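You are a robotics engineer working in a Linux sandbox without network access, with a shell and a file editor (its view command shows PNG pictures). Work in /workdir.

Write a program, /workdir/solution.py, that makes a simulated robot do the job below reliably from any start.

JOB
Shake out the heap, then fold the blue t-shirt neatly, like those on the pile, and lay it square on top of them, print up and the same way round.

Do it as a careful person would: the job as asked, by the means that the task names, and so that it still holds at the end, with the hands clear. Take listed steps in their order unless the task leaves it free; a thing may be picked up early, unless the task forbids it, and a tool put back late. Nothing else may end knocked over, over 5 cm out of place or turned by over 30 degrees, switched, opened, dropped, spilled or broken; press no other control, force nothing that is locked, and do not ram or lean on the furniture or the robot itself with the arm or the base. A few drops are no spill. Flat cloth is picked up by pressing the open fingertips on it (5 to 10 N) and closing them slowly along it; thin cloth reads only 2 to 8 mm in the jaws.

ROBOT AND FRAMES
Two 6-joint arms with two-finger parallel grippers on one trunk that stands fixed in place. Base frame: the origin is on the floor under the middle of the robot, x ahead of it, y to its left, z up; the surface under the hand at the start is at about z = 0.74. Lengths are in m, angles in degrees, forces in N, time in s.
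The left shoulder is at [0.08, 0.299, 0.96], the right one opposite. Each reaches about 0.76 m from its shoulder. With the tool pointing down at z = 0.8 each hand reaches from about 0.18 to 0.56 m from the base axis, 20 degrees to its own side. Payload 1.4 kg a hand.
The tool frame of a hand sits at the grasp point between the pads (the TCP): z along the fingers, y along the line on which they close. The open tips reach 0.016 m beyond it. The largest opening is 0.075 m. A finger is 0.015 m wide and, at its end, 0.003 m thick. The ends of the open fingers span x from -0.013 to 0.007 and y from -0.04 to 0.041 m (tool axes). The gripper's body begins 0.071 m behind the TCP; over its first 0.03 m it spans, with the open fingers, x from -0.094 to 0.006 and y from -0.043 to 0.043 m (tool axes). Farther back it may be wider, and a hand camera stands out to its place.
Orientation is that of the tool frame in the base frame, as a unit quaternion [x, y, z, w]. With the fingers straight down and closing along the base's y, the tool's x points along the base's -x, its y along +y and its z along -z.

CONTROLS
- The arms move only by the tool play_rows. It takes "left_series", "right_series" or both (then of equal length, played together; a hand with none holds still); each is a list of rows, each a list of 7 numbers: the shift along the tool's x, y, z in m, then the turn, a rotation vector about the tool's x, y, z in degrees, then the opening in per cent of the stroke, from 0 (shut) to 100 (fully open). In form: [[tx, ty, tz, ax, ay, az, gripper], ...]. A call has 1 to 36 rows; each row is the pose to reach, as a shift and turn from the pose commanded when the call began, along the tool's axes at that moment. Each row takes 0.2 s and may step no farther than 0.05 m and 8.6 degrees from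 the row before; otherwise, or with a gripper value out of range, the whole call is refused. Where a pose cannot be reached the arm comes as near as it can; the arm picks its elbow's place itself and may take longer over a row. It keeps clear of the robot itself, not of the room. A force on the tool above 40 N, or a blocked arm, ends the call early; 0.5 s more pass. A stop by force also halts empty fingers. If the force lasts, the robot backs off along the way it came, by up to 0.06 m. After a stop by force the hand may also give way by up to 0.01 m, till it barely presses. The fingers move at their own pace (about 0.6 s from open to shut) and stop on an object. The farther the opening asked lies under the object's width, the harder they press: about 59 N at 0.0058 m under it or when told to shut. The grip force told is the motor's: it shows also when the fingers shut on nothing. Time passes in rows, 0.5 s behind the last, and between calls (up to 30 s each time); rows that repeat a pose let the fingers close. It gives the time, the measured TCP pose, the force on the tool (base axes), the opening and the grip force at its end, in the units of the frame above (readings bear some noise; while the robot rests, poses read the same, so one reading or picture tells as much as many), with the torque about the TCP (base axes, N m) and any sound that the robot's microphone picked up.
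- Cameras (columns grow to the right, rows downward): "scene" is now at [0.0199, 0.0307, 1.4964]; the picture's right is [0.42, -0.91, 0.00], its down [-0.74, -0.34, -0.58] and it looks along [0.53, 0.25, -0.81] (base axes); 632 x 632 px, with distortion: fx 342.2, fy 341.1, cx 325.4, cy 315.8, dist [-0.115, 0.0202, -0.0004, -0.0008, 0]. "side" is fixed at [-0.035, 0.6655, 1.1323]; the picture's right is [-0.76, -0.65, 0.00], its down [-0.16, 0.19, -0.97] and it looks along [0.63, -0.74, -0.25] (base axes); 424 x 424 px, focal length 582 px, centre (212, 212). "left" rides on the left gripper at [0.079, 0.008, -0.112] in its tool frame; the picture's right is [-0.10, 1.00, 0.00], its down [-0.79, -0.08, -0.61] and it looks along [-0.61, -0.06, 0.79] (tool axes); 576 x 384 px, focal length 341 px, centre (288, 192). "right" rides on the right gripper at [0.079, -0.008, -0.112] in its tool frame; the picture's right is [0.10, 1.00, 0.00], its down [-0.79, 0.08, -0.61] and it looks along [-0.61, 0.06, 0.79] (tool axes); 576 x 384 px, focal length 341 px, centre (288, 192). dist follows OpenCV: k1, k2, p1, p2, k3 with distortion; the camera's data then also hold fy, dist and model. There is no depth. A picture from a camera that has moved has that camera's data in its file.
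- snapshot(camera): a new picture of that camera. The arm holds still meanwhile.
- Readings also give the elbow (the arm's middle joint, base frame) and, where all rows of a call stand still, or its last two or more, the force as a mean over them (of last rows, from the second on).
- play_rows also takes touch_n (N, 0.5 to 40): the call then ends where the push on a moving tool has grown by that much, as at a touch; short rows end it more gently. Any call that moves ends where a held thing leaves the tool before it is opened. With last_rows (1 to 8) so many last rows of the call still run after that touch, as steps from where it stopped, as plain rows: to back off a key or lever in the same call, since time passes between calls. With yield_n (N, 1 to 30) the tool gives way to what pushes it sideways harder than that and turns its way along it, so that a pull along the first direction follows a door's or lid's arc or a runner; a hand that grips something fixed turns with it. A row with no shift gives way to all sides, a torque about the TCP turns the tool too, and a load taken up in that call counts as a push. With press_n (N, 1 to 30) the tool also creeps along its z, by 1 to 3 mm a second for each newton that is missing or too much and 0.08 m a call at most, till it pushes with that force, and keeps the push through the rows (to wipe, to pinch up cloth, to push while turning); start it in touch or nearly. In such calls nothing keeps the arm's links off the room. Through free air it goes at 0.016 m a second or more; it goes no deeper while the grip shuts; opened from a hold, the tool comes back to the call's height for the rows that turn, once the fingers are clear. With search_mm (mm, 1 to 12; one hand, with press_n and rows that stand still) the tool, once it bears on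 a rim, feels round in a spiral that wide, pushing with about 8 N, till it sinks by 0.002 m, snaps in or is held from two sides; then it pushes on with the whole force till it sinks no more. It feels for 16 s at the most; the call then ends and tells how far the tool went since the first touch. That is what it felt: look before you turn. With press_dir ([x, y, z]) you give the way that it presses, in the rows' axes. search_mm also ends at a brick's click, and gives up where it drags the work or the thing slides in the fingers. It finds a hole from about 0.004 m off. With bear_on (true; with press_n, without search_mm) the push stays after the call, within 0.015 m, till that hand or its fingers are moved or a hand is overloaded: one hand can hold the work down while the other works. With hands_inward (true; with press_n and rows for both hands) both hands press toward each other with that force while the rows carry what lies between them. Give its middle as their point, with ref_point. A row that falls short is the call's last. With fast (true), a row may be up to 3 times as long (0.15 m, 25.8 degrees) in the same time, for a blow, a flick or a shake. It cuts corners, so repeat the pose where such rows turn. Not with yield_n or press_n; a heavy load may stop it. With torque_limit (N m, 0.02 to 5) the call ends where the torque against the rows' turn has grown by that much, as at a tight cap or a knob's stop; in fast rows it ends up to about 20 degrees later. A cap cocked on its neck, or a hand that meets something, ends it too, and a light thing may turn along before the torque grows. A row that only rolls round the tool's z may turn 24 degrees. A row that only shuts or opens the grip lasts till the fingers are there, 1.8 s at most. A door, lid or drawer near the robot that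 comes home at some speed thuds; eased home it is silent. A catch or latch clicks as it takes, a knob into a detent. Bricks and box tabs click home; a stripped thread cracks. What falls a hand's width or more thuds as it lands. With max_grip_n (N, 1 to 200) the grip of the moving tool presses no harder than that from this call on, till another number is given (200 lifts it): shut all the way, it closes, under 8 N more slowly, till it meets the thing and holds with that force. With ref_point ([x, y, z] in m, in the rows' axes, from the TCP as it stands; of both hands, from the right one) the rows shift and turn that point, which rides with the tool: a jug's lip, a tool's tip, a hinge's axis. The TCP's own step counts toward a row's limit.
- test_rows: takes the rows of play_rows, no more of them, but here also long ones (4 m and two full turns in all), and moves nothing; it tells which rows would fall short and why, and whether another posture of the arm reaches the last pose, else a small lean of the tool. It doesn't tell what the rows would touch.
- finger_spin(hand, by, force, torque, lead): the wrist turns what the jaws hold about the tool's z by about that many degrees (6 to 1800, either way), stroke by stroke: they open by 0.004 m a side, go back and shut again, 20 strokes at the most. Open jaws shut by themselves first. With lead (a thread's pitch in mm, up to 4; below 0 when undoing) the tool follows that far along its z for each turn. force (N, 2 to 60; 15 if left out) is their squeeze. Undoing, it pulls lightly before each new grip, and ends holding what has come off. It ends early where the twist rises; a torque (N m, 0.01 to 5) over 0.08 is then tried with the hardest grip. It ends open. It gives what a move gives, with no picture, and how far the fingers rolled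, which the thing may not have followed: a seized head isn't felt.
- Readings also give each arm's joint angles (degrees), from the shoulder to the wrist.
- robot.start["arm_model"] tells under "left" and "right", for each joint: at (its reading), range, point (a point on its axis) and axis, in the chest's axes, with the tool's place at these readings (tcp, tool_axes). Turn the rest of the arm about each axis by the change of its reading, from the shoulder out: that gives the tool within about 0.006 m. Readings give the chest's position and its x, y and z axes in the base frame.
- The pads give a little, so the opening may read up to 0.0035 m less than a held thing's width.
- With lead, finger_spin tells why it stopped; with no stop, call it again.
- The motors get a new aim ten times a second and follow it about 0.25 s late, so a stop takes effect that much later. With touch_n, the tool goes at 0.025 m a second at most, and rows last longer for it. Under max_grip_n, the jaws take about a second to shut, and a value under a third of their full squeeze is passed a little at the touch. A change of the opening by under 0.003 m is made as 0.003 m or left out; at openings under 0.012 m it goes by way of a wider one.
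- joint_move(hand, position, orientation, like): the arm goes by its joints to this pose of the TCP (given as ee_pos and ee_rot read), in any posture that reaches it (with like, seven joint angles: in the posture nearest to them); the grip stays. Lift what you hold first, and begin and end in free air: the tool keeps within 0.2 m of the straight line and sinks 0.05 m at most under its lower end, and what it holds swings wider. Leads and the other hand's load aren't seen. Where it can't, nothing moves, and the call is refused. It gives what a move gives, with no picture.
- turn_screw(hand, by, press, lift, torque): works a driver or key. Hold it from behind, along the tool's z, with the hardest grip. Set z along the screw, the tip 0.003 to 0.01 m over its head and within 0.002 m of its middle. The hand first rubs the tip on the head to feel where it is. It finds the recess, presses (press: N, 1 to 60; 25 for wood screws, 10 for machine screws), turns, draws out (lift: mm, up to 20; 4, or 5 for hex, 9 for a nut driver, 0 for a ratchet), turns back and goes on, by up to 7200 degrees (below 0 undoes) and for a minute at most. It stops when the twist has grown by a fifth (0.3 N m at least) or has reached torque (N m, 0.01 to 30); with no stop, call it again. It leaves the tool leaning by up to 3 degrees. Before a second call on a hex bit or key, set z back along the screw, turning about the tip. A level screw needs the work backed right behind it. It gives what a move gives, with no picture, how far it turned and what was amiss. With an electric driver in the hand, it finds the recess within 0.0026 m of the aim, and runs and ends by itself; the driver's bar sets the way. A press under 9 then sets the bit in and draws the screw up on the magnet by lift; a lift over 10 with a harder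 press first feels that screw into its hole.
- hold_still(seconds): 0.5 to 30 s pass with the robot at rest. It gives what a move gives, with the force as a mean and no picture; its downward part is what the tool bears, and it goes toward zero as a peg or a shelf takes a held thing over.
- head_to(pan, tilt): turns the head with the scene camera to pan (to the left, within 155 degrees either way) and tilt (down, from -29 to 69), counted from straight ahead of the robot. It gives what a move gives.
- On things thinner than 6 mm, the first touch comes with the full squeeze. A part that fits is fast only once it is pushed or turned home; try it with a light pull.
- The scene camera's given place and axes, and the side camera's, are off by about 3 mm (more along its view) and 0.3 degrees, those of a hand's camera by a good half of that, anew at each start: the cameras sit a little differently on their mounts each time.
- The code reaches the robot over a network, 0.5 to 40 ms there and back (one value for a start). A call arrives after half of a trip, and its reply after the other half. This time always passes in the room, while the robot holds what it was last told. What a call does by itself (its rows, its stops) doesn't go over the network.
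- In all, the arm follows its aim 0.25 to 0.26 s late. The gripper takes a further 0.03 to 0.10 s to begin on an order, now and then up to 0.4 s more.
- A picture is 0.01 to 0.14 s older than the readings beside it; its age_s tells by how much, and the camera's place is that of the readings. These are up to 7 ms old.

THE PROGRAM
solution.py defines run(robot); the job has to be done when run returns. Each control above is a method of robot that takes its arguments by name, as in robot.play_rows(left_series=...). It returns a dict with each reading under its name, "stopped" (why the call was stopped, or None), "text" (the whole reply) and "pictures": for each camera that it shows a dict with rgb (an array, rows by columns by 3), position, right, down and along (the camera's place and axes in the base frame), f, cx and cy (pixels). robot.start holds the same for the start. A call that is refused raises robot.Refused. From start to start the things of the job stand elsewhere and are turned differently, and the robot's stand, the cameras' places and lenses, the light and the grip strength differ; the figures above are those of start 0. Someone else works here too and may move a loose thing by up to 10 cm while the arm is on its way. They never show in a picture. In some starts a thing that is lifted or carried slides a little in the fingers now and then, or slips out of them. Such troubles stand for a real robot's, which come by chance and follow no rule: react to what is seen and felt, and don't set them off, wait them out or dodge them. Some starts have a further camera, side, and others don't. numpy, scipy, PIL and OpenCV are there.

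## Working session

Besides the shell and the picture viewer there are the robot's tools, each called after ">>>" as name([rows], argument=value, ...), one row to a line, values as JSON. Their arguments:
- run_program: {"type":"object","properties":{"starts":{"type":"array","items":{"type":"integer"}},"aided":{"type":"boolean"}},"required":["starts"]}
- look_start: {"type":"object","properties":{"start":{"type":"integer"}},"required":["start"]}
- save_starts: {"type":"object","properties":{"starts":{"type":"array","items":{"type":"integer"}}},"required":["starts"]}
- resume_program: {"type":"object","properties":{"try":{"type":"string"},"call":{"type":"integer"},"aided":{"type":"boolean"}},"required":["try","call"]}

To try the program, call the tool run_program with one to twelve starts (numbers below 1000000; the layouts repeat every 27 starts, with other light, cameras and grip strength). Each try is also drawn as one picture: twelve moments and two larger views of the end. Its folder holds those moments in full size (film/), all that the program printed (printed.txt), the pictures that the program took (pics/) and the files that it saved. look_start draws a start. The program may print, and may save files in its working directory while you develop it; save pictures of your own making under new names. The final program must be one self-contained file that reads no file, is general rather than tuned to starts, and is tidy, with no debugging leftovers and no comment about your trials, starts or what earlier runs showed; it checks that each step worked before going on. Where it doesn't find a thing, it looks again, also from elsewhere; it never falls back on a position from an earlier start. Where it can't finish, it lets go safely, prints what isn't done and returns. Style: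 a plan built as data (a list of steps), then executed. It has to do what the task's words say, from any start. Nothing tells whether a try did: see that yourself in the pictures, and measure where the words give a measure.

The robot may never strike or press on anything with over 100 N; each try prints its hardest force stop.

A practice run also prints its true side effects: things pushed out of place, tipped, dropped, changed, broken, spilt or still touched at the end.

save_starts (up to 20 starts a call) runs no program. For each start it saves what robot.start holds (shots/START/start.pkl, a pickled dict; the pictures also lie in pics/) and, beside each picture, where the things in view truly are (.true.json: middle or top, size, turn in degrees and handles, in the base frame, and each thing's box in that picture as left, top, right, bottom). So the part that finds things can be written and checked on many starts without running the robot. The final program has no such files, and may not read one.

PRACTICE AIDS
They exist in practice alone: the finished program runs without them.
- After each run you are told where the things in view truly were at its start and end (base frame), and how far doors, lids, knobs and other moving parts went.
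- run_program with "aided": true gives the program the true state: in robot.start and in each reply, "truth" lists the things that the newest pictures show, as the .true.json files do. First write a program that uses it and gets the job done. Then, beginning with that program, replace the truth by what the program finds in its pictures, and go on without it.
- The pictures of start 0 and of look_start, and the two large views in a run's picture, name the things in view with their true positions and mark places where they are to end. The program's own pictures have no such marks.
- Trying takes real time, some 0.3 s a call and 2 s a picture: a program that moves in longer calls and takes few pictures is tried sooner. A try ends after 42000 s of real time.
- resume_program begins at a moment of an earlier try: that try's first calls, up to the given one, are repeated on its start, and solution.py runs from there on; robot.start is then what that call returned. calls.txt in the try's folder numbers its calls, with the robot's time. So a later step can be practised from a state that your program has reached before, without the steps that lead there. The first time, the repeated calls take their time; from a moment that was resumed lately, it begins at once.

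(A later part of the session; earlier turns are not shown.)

```bash
cd /workdir; cat dev/p2_see.py
```

```text
# ---------------------------------------------------------------- seeing

CELL, CORNER, CELLS = 0.002, np.array([0.1, -0.7]), (500, 750)
GRID = CORNER + CELL * np.stack(np.indices(CELLS), axis=-1)


def project(camera, points):
    """Pixel columns and rows of points in the base frame."""
    ray = np.asarray(points, float) - camera["position"]
    depth = np.maximum(ray @ camera["along"], 1e-3)
    x, y = ray @ camera["right"] / depth, ray @ camera["down"] / depth
    k1, k2, p1, p2, k3 = camera.get("dist", np.zeros(5))
    r2 = np.minimum(x * x + y * y, 4.0)
    scale = 1 + r2 * (k1 + r2 * (k2 + r2 * k3))
    x, y = x * scale + 2 * p1 * x * y + p2 * (r2 + 2 * x * x), y * scale + p1 * (r2 + 2 * y * y) + 2 * p2 * x * y
    return np.stack([camera["f"] * x + camera["cx"], camera.get("fy", camera["f"]) * y + camera["cy"]], axis=-1)


def sample(camera, points):
    pixels = project(camera, points).astype(np.float32)
    picture = cv2.GaussianBlur(np.ascontiguousarray(camera["rgb"]).astype(np.float32), (0, 0), 0.6)
    return cv2.remap(picture, pixels[..., 0], pixels[..., 1], cv2.INTER_LINEAR)


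def white_balance(camera):
    """Gains that give the green table top its standard colour."""
    colours = sample(camera, np.dstack([GRID, np.full(CELLS, TABLE)])[100:340:4, 250:600:4]).reshape(-1, 3)
    greens = colours[(colours[:, 1] > colours[:, 0]) & (colours[:, 1] > 1.05 * colours[:, 2])]
    return np.array([120.0, 148.0, 118.0]) / np.median(greens, axis=0) if len(greens) > 200 else np.ones(3)


def colours_in(picture, darkest=35):
    """Masks of blue cloth, yellow print, white and green table top."""
    r, g, b = np.moveaxis(picture, -1, 0)
    return {"blue": (b > 1.04 * g) & (b > 1.28 * r) & (b > 22),
            "yellow": (r > 1.5 * b) & (g > 1.45 * b) & (r > 0.82 * g) & (r > 80),
            "white": (g < 1.1 * r) & (np.minimum(np.minimum(r, g), b) > 105),
            "green": (g > 1.1 * r) & (g > 1.06 * b) & (g > darkest)}


def colours_at(camera, points):
    return colours_in(sample(camera, points) * white_balance(camera))


def from_above(camera, z):
    return colours_at(camera, np.dstack([GRID, np.full(CELLS, z)]))


def disc(radius):
    size = 2 * round(radius / CELL) + 1
    return cv2.getStructuringElement(cv2.MORPH_ELLIPSE, (size, size))


def morph(mask, operation, radius):
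    return cv2.morphologyEx(mask.astype(np.uint8), operation, disc(radius)) > 0


def area(mask):
    return mask.sum() * CELL**2


def patches(mask, least=0.002):
    """The connected parts of a mask with at least this area, largest first, their holes filled."""
    labels, count = ndimage.label(mask)
    sizes = np.bincount(labels.ravel(), minlength=count + 1)[1:] * CELL**2
    return [ndimage.binary_fill_holes(labels == k + 1) for k in np.argsort(-sizes) if sizes[k] >= least]


def hull(mask):
    filled = np.zeros(CELLS, np.uint8)
    cv2.fillConvexPoly(filled, cv2.convexHull(cv2.findNonZero(mask.astype(np.uint8))), 1)
    return filled > 0


class Shape:
    """A region of the table as seen from above."""

    def __init__(self, mask):
        self.mask, self.points, self.area = mask, GRID[mask], area(mask)
        inside, outside = (cv2.distanceTransform(m.astype(np.uint8), cv2.DIST_L2, 5) for m in (mask, ~mask))
        self.field = CELL * np.where(mask, inside - 0.5, 0.5 - outside)
        contours = cv2.findContours(mask.astype(np.uint8), cv2.RETR_EXTERNAL, cv2.CHAIN_APPROX_NONE)[0]
        self.outline = CORNER + CELL * max(contours, key=len)[:, 0, ::-1]  # has the region on its left

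    def depth(self, points):
        """How far inside the region points lie; below zero outside."""
        cells = (np.asarray(points) - CORNER) / CELL
        return ndimage.map_coordinates(self.field, cells.reshape(-1, 2).T, order=1, mode="nearest").reshape(cells.shape[:-1])

    def tip_at(self, point, radius=0.042):
        """A place to pinch, just inside the outline at a point."""
        return self.points[np.linalg.norm(self.points - point, axis=1) < radius].mean(axis=0)

    def tip_near(self, point):
        return self.tip_at(self.outline[np.argmin(np.linalg.norm(self.outline - point, axis=1))])

    def tip_toward(self, angle):
        return self.tip_at(self.points[np.argmax(self.points @ unit(angle))])

    def far_cuff(self, angle):
        """A cuff at the far end toward a heading, known by the armpit's notch beside it, or None.

        Returns its corner, and 1 if the shoulder goes on to the left from there, else -1.
        """
        cover = cv2.filter2D(self.mask.astype(np.float32), -1, disc(0.032) / disc(0.032).sum())
        bulge = 0.52 - cover[tuple(np.round((self.outline - CORNER) / CELL).astype(int).T)]
        short = (self.outline @ unit(angle)).max() - self.outline @ unit(angle)
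        found = []
        for k in np.flatnonzero((bulge == ndimage.maximum_filter1d(bulge, 25, mode="wrap")) & (bulge > 0.07) & (short < 0.04)):
            near = (k + np.arange(-90, 91)) % len(bulge)
            apart = np.linalg.norm(self.outline[near] - self.outline[k], axis=1)
            notch = (0.01 - bulge[near]).clip(0, 0.16) * (short[near] < 0.17) * np.exp(-((apart - 0.11) / 0.05) ** 2)
            found.append((min(bulge[k], 0.2) * notch.max(), k, 1 if np.argmax(notch) < 90 else -1))
        score, k, side = max(found, default=(0, 0, 0))
        log("  cuff score %.4f" % score, self.outline[k], side)  # DEV
        return (self.outline[k], side) if score > 0.009 else None

    def collar(self, frame):
        """The dip between the collar's two peaks near a frame's origin, or None."""
        outs, downs = np.arange(-0.12, 0.121, 0.002), np.arange(-0.05, 0.08, 0.001)
        top = downs[-1] - 0.001 * (self.depth(frame.at(np.stack(np.meshgrid(downs, outs), axis=-1))) / CELL + 0.5).clip(0, 1).sum(axis=1)
        peaks = ((np.roll(top, 8) + np.roll(top, -8)) / 2 - top).clip(max=0.016) * (np.abs(outs) < 0.103)
        pairs = 0.8 * np.minimum(peaks[:, None], peaks) + 0.1 * (peaks[:, None] + peaks) - 8 * (outs - outs[:, None] - 0.103) ** 2
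        middle = sum(np.unravel_index(np.argmax(pairs), pairs.shape)) // 2
        log("  collar %.1f" % (1000 * pairs.max()), top[middle], outs[middle])  # DEV
        return frame.at((top[middle], outs[middle])) if pairs.max() > 0.004 else None

    def inside_edges(self, frame, along, inset):
        """For each hand the point that lies so far inside its edge of the region, at one place along a frame."""
        own = frame.own(self.points)
        across = own[np.abs(own[:, 0] - along) < 0.015, 1]
        return {"left": frame.at((along, across.max() - inset)), "right": frame.at((along, across.min() + inset))}

    def inside_top(self, frame, out, inset):
        """The point that lies so far inside the region's upper end, at one place across a frame."""
        own = frame.own(self.points)
        return frame.at((own[np.abs(own[:, 1] - out) < 0.004, 0].min() + inset, out))

    def template(self, frame, least):
        """The part of the outline that lies beyond a point of a frame, along both its axes."""
        own = frame.own(self.outline[::10])
        return Template(*[pair for pair in zip(own, own[1:]) if np.all(pair[0] > least)])

    def box(self, near_angle):
        """Middle, heading and size of the rectangle that fits best, turned about like near_angle."""
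        angles = near_angle + np.arange(-45, 45, 0.5)
        spans = [np.percentile(to_local(0, angle, self.outline), [4, 96], axis=0) for angle in angles]
        gaps = [np.abs(to_local(0, angle, self.outline)[:, None] - span).min(axis=(1, 2)).clip(max=0.01).mean()
                for angle, span in zip(angles, spans)]
        best = int(np.argmin(gaps))
        return to_base(0, angles[best], spans[best].mean(axis=0)), angles[best], spans[best][1] - spans[best][0] + CELL


class Cloth(Shape):
    """A shirt as seen from above, with the middle of the sun in its print if that shows."""

    def __init__(self, mask, colours, z):
        super().__init__(mask)
        sun = morph(colours["yellow"] & mask, cv2.MORPH_CLOSE, 0.008)
        letters = morph(colours["white"] & (self.field > 0.01) & ~morph(sun, cv2.MORPH_DILATE, 0.008), cv2.MORPH_OPEN, 0.003)
        self.sun, self.sun_area = GRID[sun].mean(axis=0) if area(sun) > 0.001 else None, area(sun)
        self.marks = {colour: (Shape(part), z) for colour, part in (("green", mask), ("yellow", sun), ("white", letters)) if part.any()}


def cloth_in(colours, free):
    """Blue cloth together with its print."""
    large_white = morph(morph(colours["white"], cv2.MORPH_OPEN, 0.022), cv2.MORPH_DILATE, 0.02)
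    ink = colours["yellow"] | (colours["white"] & free & ~large_white)
    return morph(colours["blue"] | (morph(colours["blue"] | ink, cv2.MORPH_CLOSE, 0.008) & morph(ink, cv2.MORPH_DILATE, 0.008)),
                 cv2.MORPH_OPEN, 0.003)


def slack_between(camera, left, right):
    """By how much the cloth that hangs between two points is longer than their span."""
    drop = np.arange(-0.05, 0.35, 0.003)
    colours = colours_at(camera, (left + right) / 2 - drop[:, None, None] * [0, 0, 1])
    span, sag = distance(left, right), drop[np.argmax(colours["blue"] | colours["yellow"])]
    return math.hypot(span, 2 * max(sag, 0)) - span


def reading_error(camera, tip, marks, expected):
    """Shift and turn from where fingertips are read to where they truly lie, judged by the borders of the cloth in their own camera.

    marks gives for each colour that borders on the blue its shape on the table and its height.
    """
    def grown(mask, pixels):
        return cv2.dilate(cv2.morphologyEx(mask.astype(np.uint8), cv2.MORPH_OPEN, np.ones((7, 7))), np.ones((2 * pixels + 1,) * 2)) > 0

    def on_cloth(colour, error):
        turn = Rotation.from_rotvec(error[3:])
        eye, turned = tip + error[:3] + turn.apply(camera["position"] - tip), turn.apply(rays[colour])
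        return (eye + turned * (marks[colour][1] - eye[2]) / np.minimum(turned[:, 2:], -0.05))[:, :2]

    def misfits(error, slack):
        gaps = np.concatenate([marks[colour][0].depth(on_cloth(colour, error)) / (slack - 0.002 / rays[colour][:, 2]) for colour in rays])
        return np.append(np.sign(gaps) * np.sqrt(np.log1p(gaps**2) * 60 / max(len(gaps), 150)), (error - expected) / usual)

    colours = colours_in(cv2.GaussianBlur(camera["rgb"].astype(np.float32), (0, 0), 1.2) * white_balance(camera), darkest=60)
    colours["white"] &= ~grown(colours["yellow"], 14)
    error, usual, rays = expected, np.array([0.009, 0.009, 0.008, 0.03, 0.03, 0.03]), {}
    for colour in marks:
        rows, columns = (a[::3] for a in np.nonzero(grown(colours[colour], 1) & ~grown(colours[colour], 0) & grown(colours["blue"], 10)))
        seen = camera["along"] + (np.outer(columns - camera["cx"], camera["right"]) + np.outer(rows - camera["cy"], camera["down"])) / camera["f"]
        rays[colour] = seen / np.linalg.norm(seen, axis=1, keepdims=True)
        places = on_cloth(colour, error)
        rays[colour] = rays[colour][(np.linalg.norm(places - tip[:2], axis=1) < 0.27) & (rays[colour][:, 2] < -0.2)
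                                    & (np.abs(marks[colour][0].depth(places)) < 0.05)]
    for slack in (0.008, 0.0):
        error = least_squares(misfits, error, x_scale=usual, args=(slack,), max_nfev=25).x
    log("  located", (error[:3] * 1000).round(), np.degrees(error[3:]).round(1), "cost %.0f" % (misfits(error, 0) ** 2).sum(), [len(r) for r in rays.values()])  # DEV
    reading_error.seen = {colour: on_cloth(colour, error) for colour in rays}  # DEV
    return error.clip(-3.5 * usual, 3.5 * usual)


class Table:
    """The table top, the pile on it and the free room beside the pile."""

    def __init__(self, camera):
        colours = from_above(camera, TABLE)
        greens = patches(morph(colours["green"], cv2.MORPH_OPEN, 0.004), 0.1)
        if not greens:
            raise Trouble("the table is not in sight")
        self.top = hull(greens[0])
        self.top_depth = Shape(self.top).depth
        self.pile = self.find_pile(camera)
        if self.pile is None:
            raise Trouble("the pile is not in sight")
        taken = morph(self.top & colours["white"], cv2.MORPH_OPEN, 0.003)
        cloth = morph(cloth_in(colours, False) & self.top, cv2.MORPH_DILATE, 0.006)
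        open_top = morph((colours["green"] | cloth) & self.top & ~taken, cv2.MORPH_OPEN, 0.004)
        self.board = np.all(np.abs(to_local(*self.pile, GRID) + [0.008, 0]) < BOARD / 2 + 0.004, axis=-1)
        behind_pile = np.all(np.abs(to_local(*self.pile, GRID)) < BOARD / 2 + 0.07, axis=-1) & ~colours["green"]
        self.taken = self.board | (behind_pile & hull(self.pile_seen(cloth)))
        self.free = Shape(patches(open_top | self.taken, 0.1)[0] & ~self.taken)

    def pile_seen(self, cloth):
        return min(patches(cloth, 0.015), key=lambda patch: np.linalg.norm(GRID[patch].mean(axis=0) - self.pile[0]))

    def find_pile(self, camera):
        """Middle and collar heading of the stack of blue cloth that has a white board round it, or None."""
        colours = from_above(camera, PILE_TOP - 0.021)
        for patch in patches(cloth_in(colours, False) & morph(self.top, cv2.MORPH_DILATE, 0.03), 0.03):
            rim = morph(patch, cv2.MORPH_DILATE, 0.02) & ~patch
            sun = colours["yellow"] & patch
            if colours["white"][rim].mean() > 0.2 and area(sun) > 0.002:
                shape = Shape(patch)
                middle, angle, size = shape.box(heading(shape.points.mean(axis=0) - GRID[sun].mean(axis=0)))
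                if np.all(np.abs(size - FOLDED) < 0.04):
                    return middle + 0.002 * unit(angle), angle
        return None

    def shirt(self, camera, z, behind_arms=False):
        """The loose shirt beside the pile, or None."""
        colours = from_above(camera, z)
        room = morph(self.top, cv2.MORPH_DILATE, 0.03) & ~morph(self.taken, cv2.MORPH_DILATE, 0.004)
        parts = patches(cloth_in(colours, self.free.field > 0.012) & room, 0.002 if behind_arms else 0.008)
        parts = [part for part in parts if self.top[part].mean() > 0.5]
        return Cloth(np.any(parts, axis=0) if behind_arms else parts[0], colours, z) if parts else None

    def stack(self, camera, z):
        """The pile together with whatever cloth lies on it, or None."""
        colours = from_above(camera, z)
        parts = [part for part in patches(cloth_in(colours, False), 0.02) if area(part & self.board) > 0.01]
        return Cloth(parts[0], colours, z) if parts else None


class Template:
    """Stretches of outline that have the cloth on their left."""

    def __init__(self, *stretches):
        points, normals = [], []
        for a, b in np.array([pair for corners in stretches for pair in zip(corners, corners[1:])]):
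            count = max(2, round(np.linalg.norm(b - a) / 0.012))
            points += [a + (b - a) * (k + 0.5) / count for k in range(count)]
            normals += [unit(heading(b - a) + 90)] * count
        self.points, self.inward = np.array(points), np.array(normals)

    def misfit(self, shape, placings):
        """The mean gap, each at most 0.015 m, between outline and template for rows of (x, y, angle)."""
        turn, gap = np.radians(placings[:, 2:]), 0.0
        for offset in (-0.006, 0.006):
            x, y = (self.points + offset * self.inward).T
            placed = np.stack([x * np.cos(turn) - y * np.sin(turn), x * np.sin(turn) + y * np.cos(turn)], axis=-1)
            gap = gap + np.abs(shape.depth(placings[:, None, :2] + placed) - offset) / 2
        return np.minimum(gap, 0.015).mean(axis=1)

    def fit(self, shape, near_angle):
        """Misfit and placing of the best match that is turned about like near_angle."""
        return self.search(shape, GRID[::6, ::6][shape.field[::6, ::6] > 0.02], near_angle + np.arange(-36, 37, 6.0))

    def follow(self, shape, guess):
        """Misfit and placing of the best match close to a guess."""
        middles = guess.at(self.points.mean(axis=0)) + 0.008 * (np.array(list(np.ndindex(11, 11))) - 5)
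        return self.search(shape, middles, guess.angle + np.arange(-9, 10, 3.0))

    def search(self, shape, middles, angles):
        def placings(places, turns):
            return np.vstack([np.column_stack([places - to_base(0, turn, pivot), np.full(len(places), turn)]) for turn in turns])

        pivot, found = self.points.mean(axis=0), []
        trials = placings(middles, angles)
        for best in trials[np.argsort(self.misfit(shape, trials))[:4]]:
            for size in (1.0, 1.0, 0.5, 0.5, 0.25, 0.25, 0.12):
                trials = placings(to_base(best[:2], best[2], pivot) + 0.005 * size * (np.array(list(np.ndindex(3, 3))) - 1),
                                  best[2] + 2.5 * size * np.array([-1, 0, 1]))
                scores = self.misfit(shape, trials)
                best = trials[np.argmin(scores)]
            found.append((float(scores.min()), Placing(best[:2], best[2])))
        return min(found, key=lambda match: match[0])


class Placing:
    """Where the shirt's own coordinates (down from the collar, out to one side) lie on the table."""

    def __init__(self, origin, angle, side=1):
        self.origin, self.angle, self.side = np.array(origin), float(angle), float(side)

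    def at(self, points):
        return to_base(self.origin, self.angle, np.asarray(points) * [1, self.side])

    def own(self, points):
        return to_local(self.origin, self.angle, points) * [1, self.side]

    def moved(self, down, out):
        return Placing(self.at((down, out)), self.angle, self.side)

    def toward(self, other, share):
        return Placing(self.origin + share * (other.origin - self.origin), self.angle + share * (other.angle - self.angle), self.side)


BACK_NECK, COLLAR, SEAM = (0.02, 0.0), (0.0, 0.057), (0.04, 0.152)
CUFF_TOP, CUFF_LOW, ARMPIT, HEM = (0.125, 0.262), (0.21, 0.2), (0.195, 0.17), (0.47, 0.17)
LENGTH, HALF_WIDTH = HEM
BODY = Template([(0.3, -HALF_WIDTH), (LENGTH, -HALF_WIDTH), HEM, (0.3, HALF_WIDTH)])
SUN = (0.175, 0.0)
NEAR_PART = Template([(0.027, 0.12), COLLAR, BACK_NECK, (0.0, -0.057), (0.036, -0.14)],
                     [(0.24, -HALF_WIDTH), (LENGTH, -HALF_WIDTH), (LENGTH, 0.08)])
CREASE = 0.1
ONE_SIDE = Template([(LENGTH, -0.08), (LENGTH, 0.08)], [(0.45, CREASE), (0.04, CREASE)], [COLLAR, BACK_NECK, (0.0, -0.057)])
```

```bash
cd /workdir; sed -n 1,380p dev/p3_job.py
```

```text
# ---------------------------------------------------------------- the job

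PARK = {"left": np.array([0.17, 0.55, 0.965, 60, 5, 0]), "right": np.array([0.17, -0.55, 0.965, -60, 5, 0])}
STRIP_WIDTH, PACKET_HEADING, SHOULDER_REACH = 0.21, -15, 0.615
# Rows of the swing that lays the shirt out: place along the shirt, height, and share of the hands' turn.
FLING = [(0.34, 0.54, 0), (0.22, 0.53, 0), (0.1, 0.53, 0), (0.1, 0.515, 0), (0.1, 0.43, 0.03), (0.165, 0.33, 0.16), (0.24, 0.26, 0.3),
         (0.3, 0.2, 0.44), (0.35, 0.145, 0.58), (0.39, 0.095, 0.72), (0.42, 0.055, 0.85), (0.44, 0.028, 0.95), (0.452, 0.012, 1)]
# Waypoints for turning the shirt over by a held line: way still to go, height, and bank of the hands.
TURN_OVER = [(0.44, 0.43, 15), (0.36, 0.35, 15), (0.15, 0.165, 15), (0.06, 0.08, 15), (0.0, 0.012, 15)]
TURN_FOLDED = [(0.4, 0.385, 15), (0.3, 0.29, 15), (0.15, 0.165, 15), (0.06, 0.08, 15), (0.0, 0.012, 15)]
SCOOP_BANK, ALL_LAYERS, REAL_BITE, SIDE = 62, 0.0054, 0.027, {"left": 1, "right": -1}
DRAWS = np.arange(0.04, 0.125, 0.01)


def at_height(pose, z):
    return np.array([*pose[:2], z, *pose[3:]])


def arm_swing(hand, point):
    return Rotation.from_euler("z", heading(point[:2] - SHOULDER[hand][:2]), degrees=True)


def along_crease(points, angle, height, bank):
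    """Poses of hands that face each other and hold a ridge that runs along a heading."""
    return {hand: np.array([*points[hand], TABLE + np.broadcast_to(height, 2)[k], angle + 180 * k, 5, bank * (1 - 2 * k)]) for k, hand in enumerate(HANDS)}


def lying(hand, point, z, angle, bank=SCOOP_BANK):
    """A pose with the fingers pointing along a heading, one above the other."""
    return np.array([*point, z, angle + 90 * SIDE[hand], 0, -bank * SIDE[hand]])


def within_reach(hand, point, reach=0.776):
    away = point - SHOULDER[hand][:2]
    return point - max(0, np.linalg.norm(away) - reach) * unit(heading(away))


def roomiest(table, side, angles, on_table, in_reach, nearest=0.24):
    """The placing that best keeps some points on the free table top and others within a hand's reach."""
    x, y, angle = (a.ravel() for a in np.meshgrid(np.arange(0.22, 0.6, 0.008), np.arange(-0.24, 0.56, 0.008), angles))
    cos, sin = np.cos(np.radians(angle)), np.sin(np.radians(angle))

    def placed(point):
        return np.stack([x + point[0] * cos - side * point[1] * sin, y + point[0] * sin + side * point[1] * cos], axis=-1)

    margins = [table.free.depth(placed(point)) for point in on_table]
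    for hand, point, reach in in_reach:
        margins += [reach - np.linalg.norm(placed(point) - SHOULDER[hand][:2], axis=1), placed(point)[:, 0] - nearest]
    best = int(np.argmin(np.exp(-np.array(margins).clip(-0.3) / 0.012).sum(axis=0)))
    log("  station", x[best], y[best], angle[best], np.array(margins)[:, best])  # DEV
    return Placing((x[best], y[best]), angle[best], side)


class Job:
    def __init__(self, robot):
        self.robot, self.arms = robot, Arms(robot)
        self.table = self.spreading = self.flat = self.face_down = self.strip = None
        self.view = self.shirt = self.hem_toward = self.sun_due = None
        self.shaken, self.layings, self.draws, self.scoops = False, 0, 0, 0
        self.let_go_at, self.errors_seen = [], {hand: [np.zeros(6)] for hand in HANDS}

    # ------------------------------------------------------------ looking

    def picture(self, tag="", camera="scene"):
        reply = self.robot.snapshot(camera=camera)
        log_look(reply, tag)  # DEV
        return reply["pictures"][camera]

    def park(self):
        arms = self.arms
        hands = [hand for hand in HANDS if distance(arms.pose[hand][:3], PARK[hand][:3]) > 0.02]
        if hands:
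            arms.play({hand: [(arms.shifted(hand, up=max(0, 0.88 - arms.pose[hand][2])), None), (PARK[hand], 50)]
                       for hand in hands}, speed=0.55)
        for hand in sorted(arms.unsure):
            arms.anchor(hand)

    def lay_out(self, table):
        """Chooses where to spread the shirt and where to fold it."""
        self.table, self.arms.pile = table, table.pile
        self.spreading = roomiest(
            table, -1, np.arange(70, 135, 3.0),
            [(0, -0.02), (0.54, -0.02), (-0.02, 0.2), (0.57, 0.2), (0.06, 0.39), (0.47, 0.39), (0.6, 0.14)],
            [("right", (0, 0), PINCH_REACH), ("left", (0.54, 0), PINCH_REACH), ("left", (0.14, 0.33), PINCH_REACH),
             ("left", (0.42, 0.33), PINCH_REACH), ("right", (0.1, 0.27), PINCH_REACH), ("right", (0, 0.4), 0.78)])
        self.flat = roomiest(
            table, 1, np.arange(-110, -55, 2.0),
            [(0.04, -0.152), (0.14, -0.18), (LENGTH + 0.015, -HALF_WIDTH), (LENGTH + 0.015, 0), (LENGTH, HALF_WIDTH), CUFF_TOP, CUFF_LOW],
            [("left", (0.44, 0.14), 0.685), ("right", (0.04, -0.12), 0.72), ("right", (0.46, -0.12), 0.5), ("right", (0.48, 0.19), 0.73)])
        self.strip = roomiest(
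            table, 1, np.arange(-100, -40, 2.0),
            [(0, -0.11), (LENGTH - 0.01, 0.17), (LENGTH - 0.01, 0.08), (LENGTH - 0.01, 0), (LENGTH - 0.01, -0.1), (0.13, -0.16)],
            [("right", (0.035, -0.08), 0.66), ("right", (0.45, 0.16), 0.69), ("left", (0.36, 0.075), 0.61), ("left", (0.14, -0.195), 0.6)])
        cuffs = [self.strip.at((0.13, out - 0.272)) for out in DRAWS]
        cramped = sum(cuff[0] < 0.23 or table.top_depth(cuff) < 0.015 for cuff in cuffs[:-1])
        self.face_down = self.strip.moved(0, DRAWS[cramped])
        log("  pile", table.pile)  # DEV

    def look(self):
        """Takes the hands out of the way and looks for the shirt, and whether the pile is where it was."""
        self.park()
        self.view, self.shirt = self.picture(), None
        pile = self.table.find_pile(self.view) if self.sun_due is None else None
        if pile and distance(pile[0], self.table.pile[0]) > 0.015:
            self.lay_out(Table(self.view))
        shirt = self.table.shirt(self.view, TABLE)
        self.shirt = shirt and self.table.shirt(self.view, TABLE + min(0.0007 / shirt.area, 0.012))

    # ------------------------------------------------------------ holding cloth

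    def spot(self, hand, target):
        """The place nearest to a target where a hand can pinch the shirt."""
        shirt = self.shirt
        inside = np.clip(shirt.depth(target) - CELL, 0.006, 0.016) if shirt.depth(target) > 0.008 else 0.016
        points = shirt.points[(shirt.field[shirt.mask] > inside) & (self.table.top_depth(shirt.points) > 0.016)]
        out_of_reach = (np.linalg.norm(points - SHOULDER[hand][:2], axis=1) > PINCH_REACH + 0.01) | (points[:, 0] < 0.21)
        return points[np.argmin(np.linalg.norm(points - target, axis=1) + out_of_reach)]

    def grips(self, points, leans=None, errors=None, level=TABLE, turn=0):
        """Poses in which the hands can pinch at these points, or None."""
        wishes = {}
        for hand, point in points.items():
            away = point - SHOULDER[hand][:2]
            far = max(0.0, np.linalg.norm(away) - 0.42)
            wishes[hand] = facing(hand, point - (0.004 + 0.2 * far**2) * unit(heading(away)), level - 0.012 - 0.06 * far)
            if leans:
                wishes[hand][3:5] = leans[hand]
            x, y, z = errors[hand] if errors else self.expected_error(hand, point)[:3]
            wishes[hand][:4] -= [x, y, max(0.6 * z, -0.005), math.copysign(turn, wishes[hand][3] - heading(away) + SIDE[hand])]
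        poses, gap = self.arms.resolved(wishes)
        log("  grips", points, poses, round(gap, 3))  # DEV
        in_reach = all(distance(poses[hand][:2], wishes[hand][:2]) < 0.02 for hand in poses)
        return poses if in_reach and gap > 0.015 and min(map(self.table.top_depth, points.values())) > 0.012 else None

    def sight(self, poses, z=0.79):
        """Holds the hands over these poses; returns how far their cameras show them to be from their readings."""
        if poses is None:
            raise Trouble("the cloth is out of reach")
        self.arms.play({hand: [(at_height(poses[hand], z + up), 50) for up in (0.06, 0.02, 0)] + [(None, None)] for hand in poses}, speed=0.5)
        return {hand: self.sighted_error(hand, self.shirt.marks) for hand in poses}

    def expected_error(self, hand, point):
        """Shift and turn by which a hand's reading is likely to be off over a point, from the errors seen so far."""
        return arm_swing(hand, point).apply(np.median(self.errors_seen[hand], axis=0).reshape(2, 3)).ravel()

    def sighted_error(self, hand, marks):
        tip = self.arms.position(hand)
        error = reading_error(self.picture("sight", hand), tip, marks, self.expected_error(hand, tip))
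        self.errors_seen[hand].append(arm_swing(hand, tip).inv().apply(error.reshape(2, 3)).ravel())
        return error[:3]

    def pinch(self, points, leans=None, errors=None, level=TABLE):
        """Presses the open fingertips on the cloth and closes them along it; a hand that misses tries farther in."""
        arms, middle = self.arms, self.shirt.points.mean(axis=0)
        for attempt in range(3):
            poses = self.grips(points, leans, errors, level, turn=attempt * (12 if leans else 35))
            if poses is None:
                raise Trouble("the cloth is out of reach")
            if any(arms.pose[hand][2] > level + 0.06 for hand in poses):
                arms.play({hand: [(at_height(pose, level + up), 50) for up in (0.11, 0.07)] for hand, pose in poses.items()}, speed=0.5)
            elif attempt:
                arms.play({hand: [(at_height(arms.pose[hand], level + 0.04), 50)] for hand in poses})
            arms.play({hand: [(at_height(pose, level + up), 50 + 15 * attempt) for up in (0.05, 0.03, 0.01, -0.003, pose[2] - level - 0.006 * attempt)]
                       + [(None, None), (None, 0)] for hand, pose in poses.items()})
            points = {hand: point + 0.014 * unit(heading(middle - point)) for hand, point in points.items() if not arms.holds(hand)}
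            if not points:
                return
            log("  MISS", list(points))  # DEV
            for hand in points: self.picture("missed", hand)  # DEV
        raise Trouble("the fingers catch no cloth")

    def pinch_exactly(self, points, leans=None):
        errors = self.sight(self.grips(points, leans))
        self.pinch(points, leans, errors)
        for hand in points: self.picture("pinched", hand)  # DEV
        return errors

    def scoop(self, edges, angles, bite):
        """Slides each hand's lower finger along a heading under a point of an edge, grips all layers and draws the edge back out.

        Returns where the fingertips then are.
        """
        def play(rows):
            arms.play({hand: [(lying(hand, edges[hand] + way * unit(angles[hand]) - errors[hand][:2], level[hand] + height, angles[hand]), opening)
                              for way, height, opening in rows] for hand in edges})

        arms, errors = self.arms, {hand: self.expected_error(hand, edges[hand])[:3] for hand in edges}
        arms.play({hand: [(lying(hand, edges[hand], 0.86, angles[hand]), 60)] for hand in edges}, speed=0.5)
        level = {hand: TABLE - errors[hand][2] for hand in edges}
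        play([(-0.018, height, 60) for height in (0.06, 0.04, 0.022, 0.012, 0.01)])
        self.touch_down(list(edges))
        level = {hand: arms.position(hand)[2] - 0.02 for hand in edges}
        play([(share * (bite - 0.006), 0.005, 60) for share in (0, 0.33, 0.67, 1, 1)]
             + [(bite, height, opening) for height, opening in ((0.0, 55), (-0.005, 35), (-0.008, 15), (-0.008, 0), (-0.008, 0))])
        tips = {hand: (arms.position(hand) + errors[hand])[:2] - (bite - REAL_BITE) * unit(angles[hand]) for hand in edges}
        play([(REAL_BITE, 0.016, 0)] * 2)
        return tips

    def touch_down(self, hands):
        """Lowers each hand step by step till it sinks no more."""
        arms = self.arms
        for _ in range(4):
            heights = {hand: arms.position(hand)[2] for hand in hands}
            arms.play({hand: [(arms.shifted(hand, up=-0.007), None)] for hand in hands})
            hands = [hand for hand in hands if arms.position(hand)[2] < heights[hand] - 0.003]
            if not hands:
                return

    def slip_out(self, angles):
        """Opens the fingers that scooped an edge and draws them out along these headings."""
        arms = self.arms
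        arms.play({hand: [(arms.pose[hand] + [*(out * unit(angle)), up, 0, 0, 0], opening)
                          for out, up, opening in ((0, 0.005, 30), (0, 0.01, 30), (0.005, 0.011, 30), (0.025, 0.012, 30), (0.06, 0.013, 30), (0.08, 0.05, 30))]
                   for hand, angle in angles.items()})

    def check_hold(self, hands):
        for hand in hands:
            if not self.arms.holds(hand):
                raise Trouble(f"the {hand} hand has lost the cloth")

    def release(self, hands, press=0.0):
        """Opens the fingers, smoothing the pinched cloth out if they press on it, and draws them off it."""
        arms = self.arms
        self.let_go_at = [arms.position(hand)[:2] for hand in hands]
        arms.play({hand: [(arms.shifted(hand, up=-press), None), (None, 50), (arms.shifted(hand, back=0.025), None),
                          (arms.shifted(hand, up=0.025, back=0.045), None)] for hand in hands})

    def brush_off(self, angle, way):
        """Opens the fingers at the end of a fold and goes on along a heading, so that the edge falls that way."""
        arms = self.arms
        arms.play({hand: [(None, 40)] + [(arms.pose[hand] + [*(ahead * unit(angle)), up, 0, 0, 0], None) for ahead, up in way] for hand in HANDS})

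    def comb(self, frame, length, error):
        """Passes the open left hand just above the folded cloth, along a frame up to its origin, so that a raised edge falls flat."""
        def over(along, height):
            return np.array([*frame.at((along, 0)), TABLE + height, frame.angle, 30, 0]) - [*error, 0, 0, 0]

        arms = self.arms
        arms.play({"right": [(arms.shifted("right", up=0.07), None), (PARK["right"], 50)]}, speed=0.55)
        arms.play({"left": [(over(along, height), 90) for along, height in ((-length / 2, 0.09), (-length, 0.08), (-length, 0.034))]})
        height = 0.027 + arms.pose["left"][2] - arms.position("left")[2]
        arms.play({"left": [(over(along, height + up), None) for along, up in ((0.01 - length, 0), (0, 0), (0.004, 0.06))]}, speed=0.15)

    def shake(self, hands):
        arms = self.arms
        arms.play({hand: [(arms.shifted(hand, up=-0.09), None), (arms.pose[hand], None)] * 2 + [(None, None)] for hand in hands}, speed=0.65)
        self.check_hold(hands)

    def carry(self, stages, speed):
        self.arms.play({hand: [(stage[hand], None) for stage in stages] for hand in stages[0]}, speed=speed)

    def catch_up(self, down=0.0):
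        """Moves the hands on by what they trail their commands along the table, then lowers them."""
        arms = self.arms
        lag = {hand: (arms.pose[hand][:2] - arms.position(hand)[:2]).clip(-0.02, 0.02) for hand in HANDS}
        self.carry([{hand: arms.pose[hand] + [*lag[hand], -drop, 0, 0, 0] for hand in HANDS} for drop in sorted({0, down})], speed=0.1)

    def lay_line(self):
        """Lifts the shirt with the left hand, shakes it and lays it down at full length, the held point to the right."""
        def over(along, z, tilt):
            return {"left": facing("left", self.spreading.at((along, 0.14)), z, tilt)}

        lift = max(0.0, 0.87 - self.arms.pose["left"][2])
        self.carry([{"left": self.arms.shifted("left", up=lift)}, over(0.46, 1.36, 80)], speed=0.5)
        self.shake(["left"])
        self.carry([over(0.58, 1.33, 80), over(0.01, 0.765, 10)], speed=0.33)
        self.release(["left"])
        self.hem_toward, self.layings = None, 0

    def lay_across(self, ends):
        """Lifts the shirt by two ends, pulls it taut, shakes it and draws it over the table toward the robot."""
        def across(out=0.22, z=1.2, tilt=70):
            start = max(0.0, (0.5 - span) / 2)
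            return {hand: facing(hand, self.spreading.at((along, out)), z, tilt) for hand, along in zip(HANDS, (start + span, start))}

        arms = self.arms
        self.pinch(ends)
        span = min(0.5, distance(*map(arms.position, HANDS)) - 0.01)
        self.carry([{hand: arms.shifted(hand, up=0.1) for hand in HANDS}, across()], speed=0.4)
        for _ in range(4):
            self.check_hold(HANDS)
            slack = slack_between(self.picture("held"), *map(arms.position, HANDS))
            log("  span %.3f slack %.3f" % (span, slack))  # DEV
            if slack < 0.002 or span >= 0.56:
                break
            span = min(0.56, span + float(np.clip(slack, 0.01, 0.12)))
            self.carry([across()], speed=0.225)
            if slack < 0.02:
                break
        self.shake(HANDS)
        hang = TABLE + (0.35 if span > 0.45 else 0.43)
        self.carry([across(0.44, hang + 0.06, 80), across(0.43, hang - 0.02, 75), across(0.0, TABLE + 0.145, 35), across(0.0, 0.752, 8)], speed=0.3)
        self.release(HANDS)
        self.hem_toward = self.spreading.angle - 90

    def lay_by_hem(self, corners):
        """Lifts the shirt by its hem, shakes it, swings it out and draws it flat over the folding place."""
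        def place(down, height, tilt=8, towards=self.flat.angle, yaws=None):
            return {hand: facing(hand, to_base(self.flat.at((down, 0)), towards, (0, side * span / 2)), TABLE + height, tilt,
                                 yaws and yaws[hand]) for hand, side in zip(HANDS, (1, -1))}

        def swung(down, height, share):
            return {hand: np.append(pose[:3], (first[hand] + share * (last[hand] - first[hand]))[3:])
                    for hand, pose in place(down, height).items()}

        arms = self.arms
        self.layings += 1
        self.pinch_exactly(corners)
        across = arms.position("left") - arms.position("right")
        span, towards = np.linalg.norm(across), wrap(heading(across) - 90)
        untwisted = {hand: arms.pose[hand][3] + self.flat.angle - towards for hand in HANDS}
        first, last = arms.resolved(place(*FLING[2][:2], 80))[0], arms.resolved(place(*FLING[-1][:2], yaws=untwisted))[0]
        turning = np.linspace(towards, self.flat.angle, 2 + int(abs(towards - self.flat.angle) / 30))[:-1]
        self.carry([{hand: arms.shifted(hand, up=0.1) for hand in HANDS}] + [place(0.3, 0.54, 70, angle) for angle in turning]
                   + [swung(*FLING[0])], speed=0.4)
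        self.shake(HANDS)
        self.carry([swung(*row) for row in FLING[1:]], speed=0.7)
        self.check_hold(HANDS)
        self.release(HANDS, press=0.018)
        self.hem_toward = self.flat.angle

    def turn_over(self, shoulder, hem, line, path):
        """Lifts the flat shirt along a line from its near shoulder to its hem and lays it down with that line on the far side."""
        def place(frame, out, height, bank):
            return along_crease({"left": frame.at((0.03, out)), "right": frame.at((0.03 + span, out))}, frame.angle, height, bank)

        arms, angle = self.arms, heading(hem - shoulder)
        self.pinch_exactly({"left": self.spot("left", shoulder), "right": self.spot("right", hem)}, {"left": (angle, 5), "right": (angle + 180, 5)})
        shoulder, hem = (arms.position(hand)[:2] for hand in HANDS)
        span, angle = distance(shoulder, hem) + 0.02, heading(hem - shoulder)
        stages = [place(line, -way, height, bank) for way, height, bank in path]
        self.carry([place(Placing(shoulder - 0.034 * unit(angle), angle), 0.01, 0.1, 10), stages[0]], speed=0.3)
        self.check_hold(HANDS)
        self.picture("draping")  # DEV
        self.carry(stages[1:], speed=0.2)
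        self.check_hold(HANDS)
        self.release(HANDS, press=0.008)
        self.hem_toward = self.flat.angle

    # ------------------------------------------------------------ choosing where to hold

    def reachable(self, tips):
        points = {hand: self.spot(hand, tip) for hand, tip in tips.items()}
        return points if all(distance(tips[hand], points[hand]) < 0.025 for hand in tips) and self.grips(points) else None

    def hem_grips(self, tolerance):
        """Points in the corners of the hem, or None."""
        shirt = self.shirt
        if self.hem_toward is None or shirt.area < 0.08:
            return None
        misfit, body = BODY.fit(shirt, self.hem_toward)
        log("  body misfit %.4f area %.3f" % (misfit, shirt.area), body.at((LENGTH, 0)), body.angle)  # DEV
        tips = {hand: shirt.tip_near(body.at((LENGTH, SIDE[hand] * HALF_WIDTH))) for hand in HANDS}
        return self.reachable(tips) if misfit < tolerance else None

    def cuff_grips(self):
        """Points at the ends of the two sleeves, when one shows at the far end and the other was just let go; or None."""
        cuff = self.hem_toward == self.spreading.angle - 90 and self.shirt.far_cuff(self.hem_toward)
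        if not cuff:
            return None
        ends = (self.let_go_at[0], cuff[0]) if cuff[1] > 0 else (cuff[0], self.let_go_at[1])
        points = self.reachable({hand: self.shirt.tip_near(end + 0.2 * (end - np.mean(ends, axis=0))) for hand, end in zip(HANDS, ends)})
        return points if points and distance(*points.values()) > 0.3 else None

    def loose_end(self):
        """Where to take the shirt next: the end that hung lowest, if that is in reach."""
        turns = (-90, 0, 90) if self.hem_toward == self.spreading.angle - 90 else (0, -90, 90) if self.hem_toward is None else (60, -60)
        points = next(filter(None, (self.reachable({"left": self.shirt.tip_toward(self.spreading.angle + turn)}) for turn in turns)), None)
        return points["left"] if points else self.spot("left", self.spreading.at((0.35, 0.15)))

    def shoulders(self, strip):
        """Points in the upper corners of the strip."""
        return {hand: self.shirt.inside_top(strip, strip.own(point)[1], 0.016) for hand, point in self.shirt.inside_edges(strip, 0.04, 0.022).items()}

    def follow(self, template, guess):
        """Where a part of the shirt's outline has got to, seen past the arms that hold it."""
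        shirt = self.table.shirt(self.picture("drawn"), TABLE + 0.007, behind_arms=True)
        if shirt is None:
```

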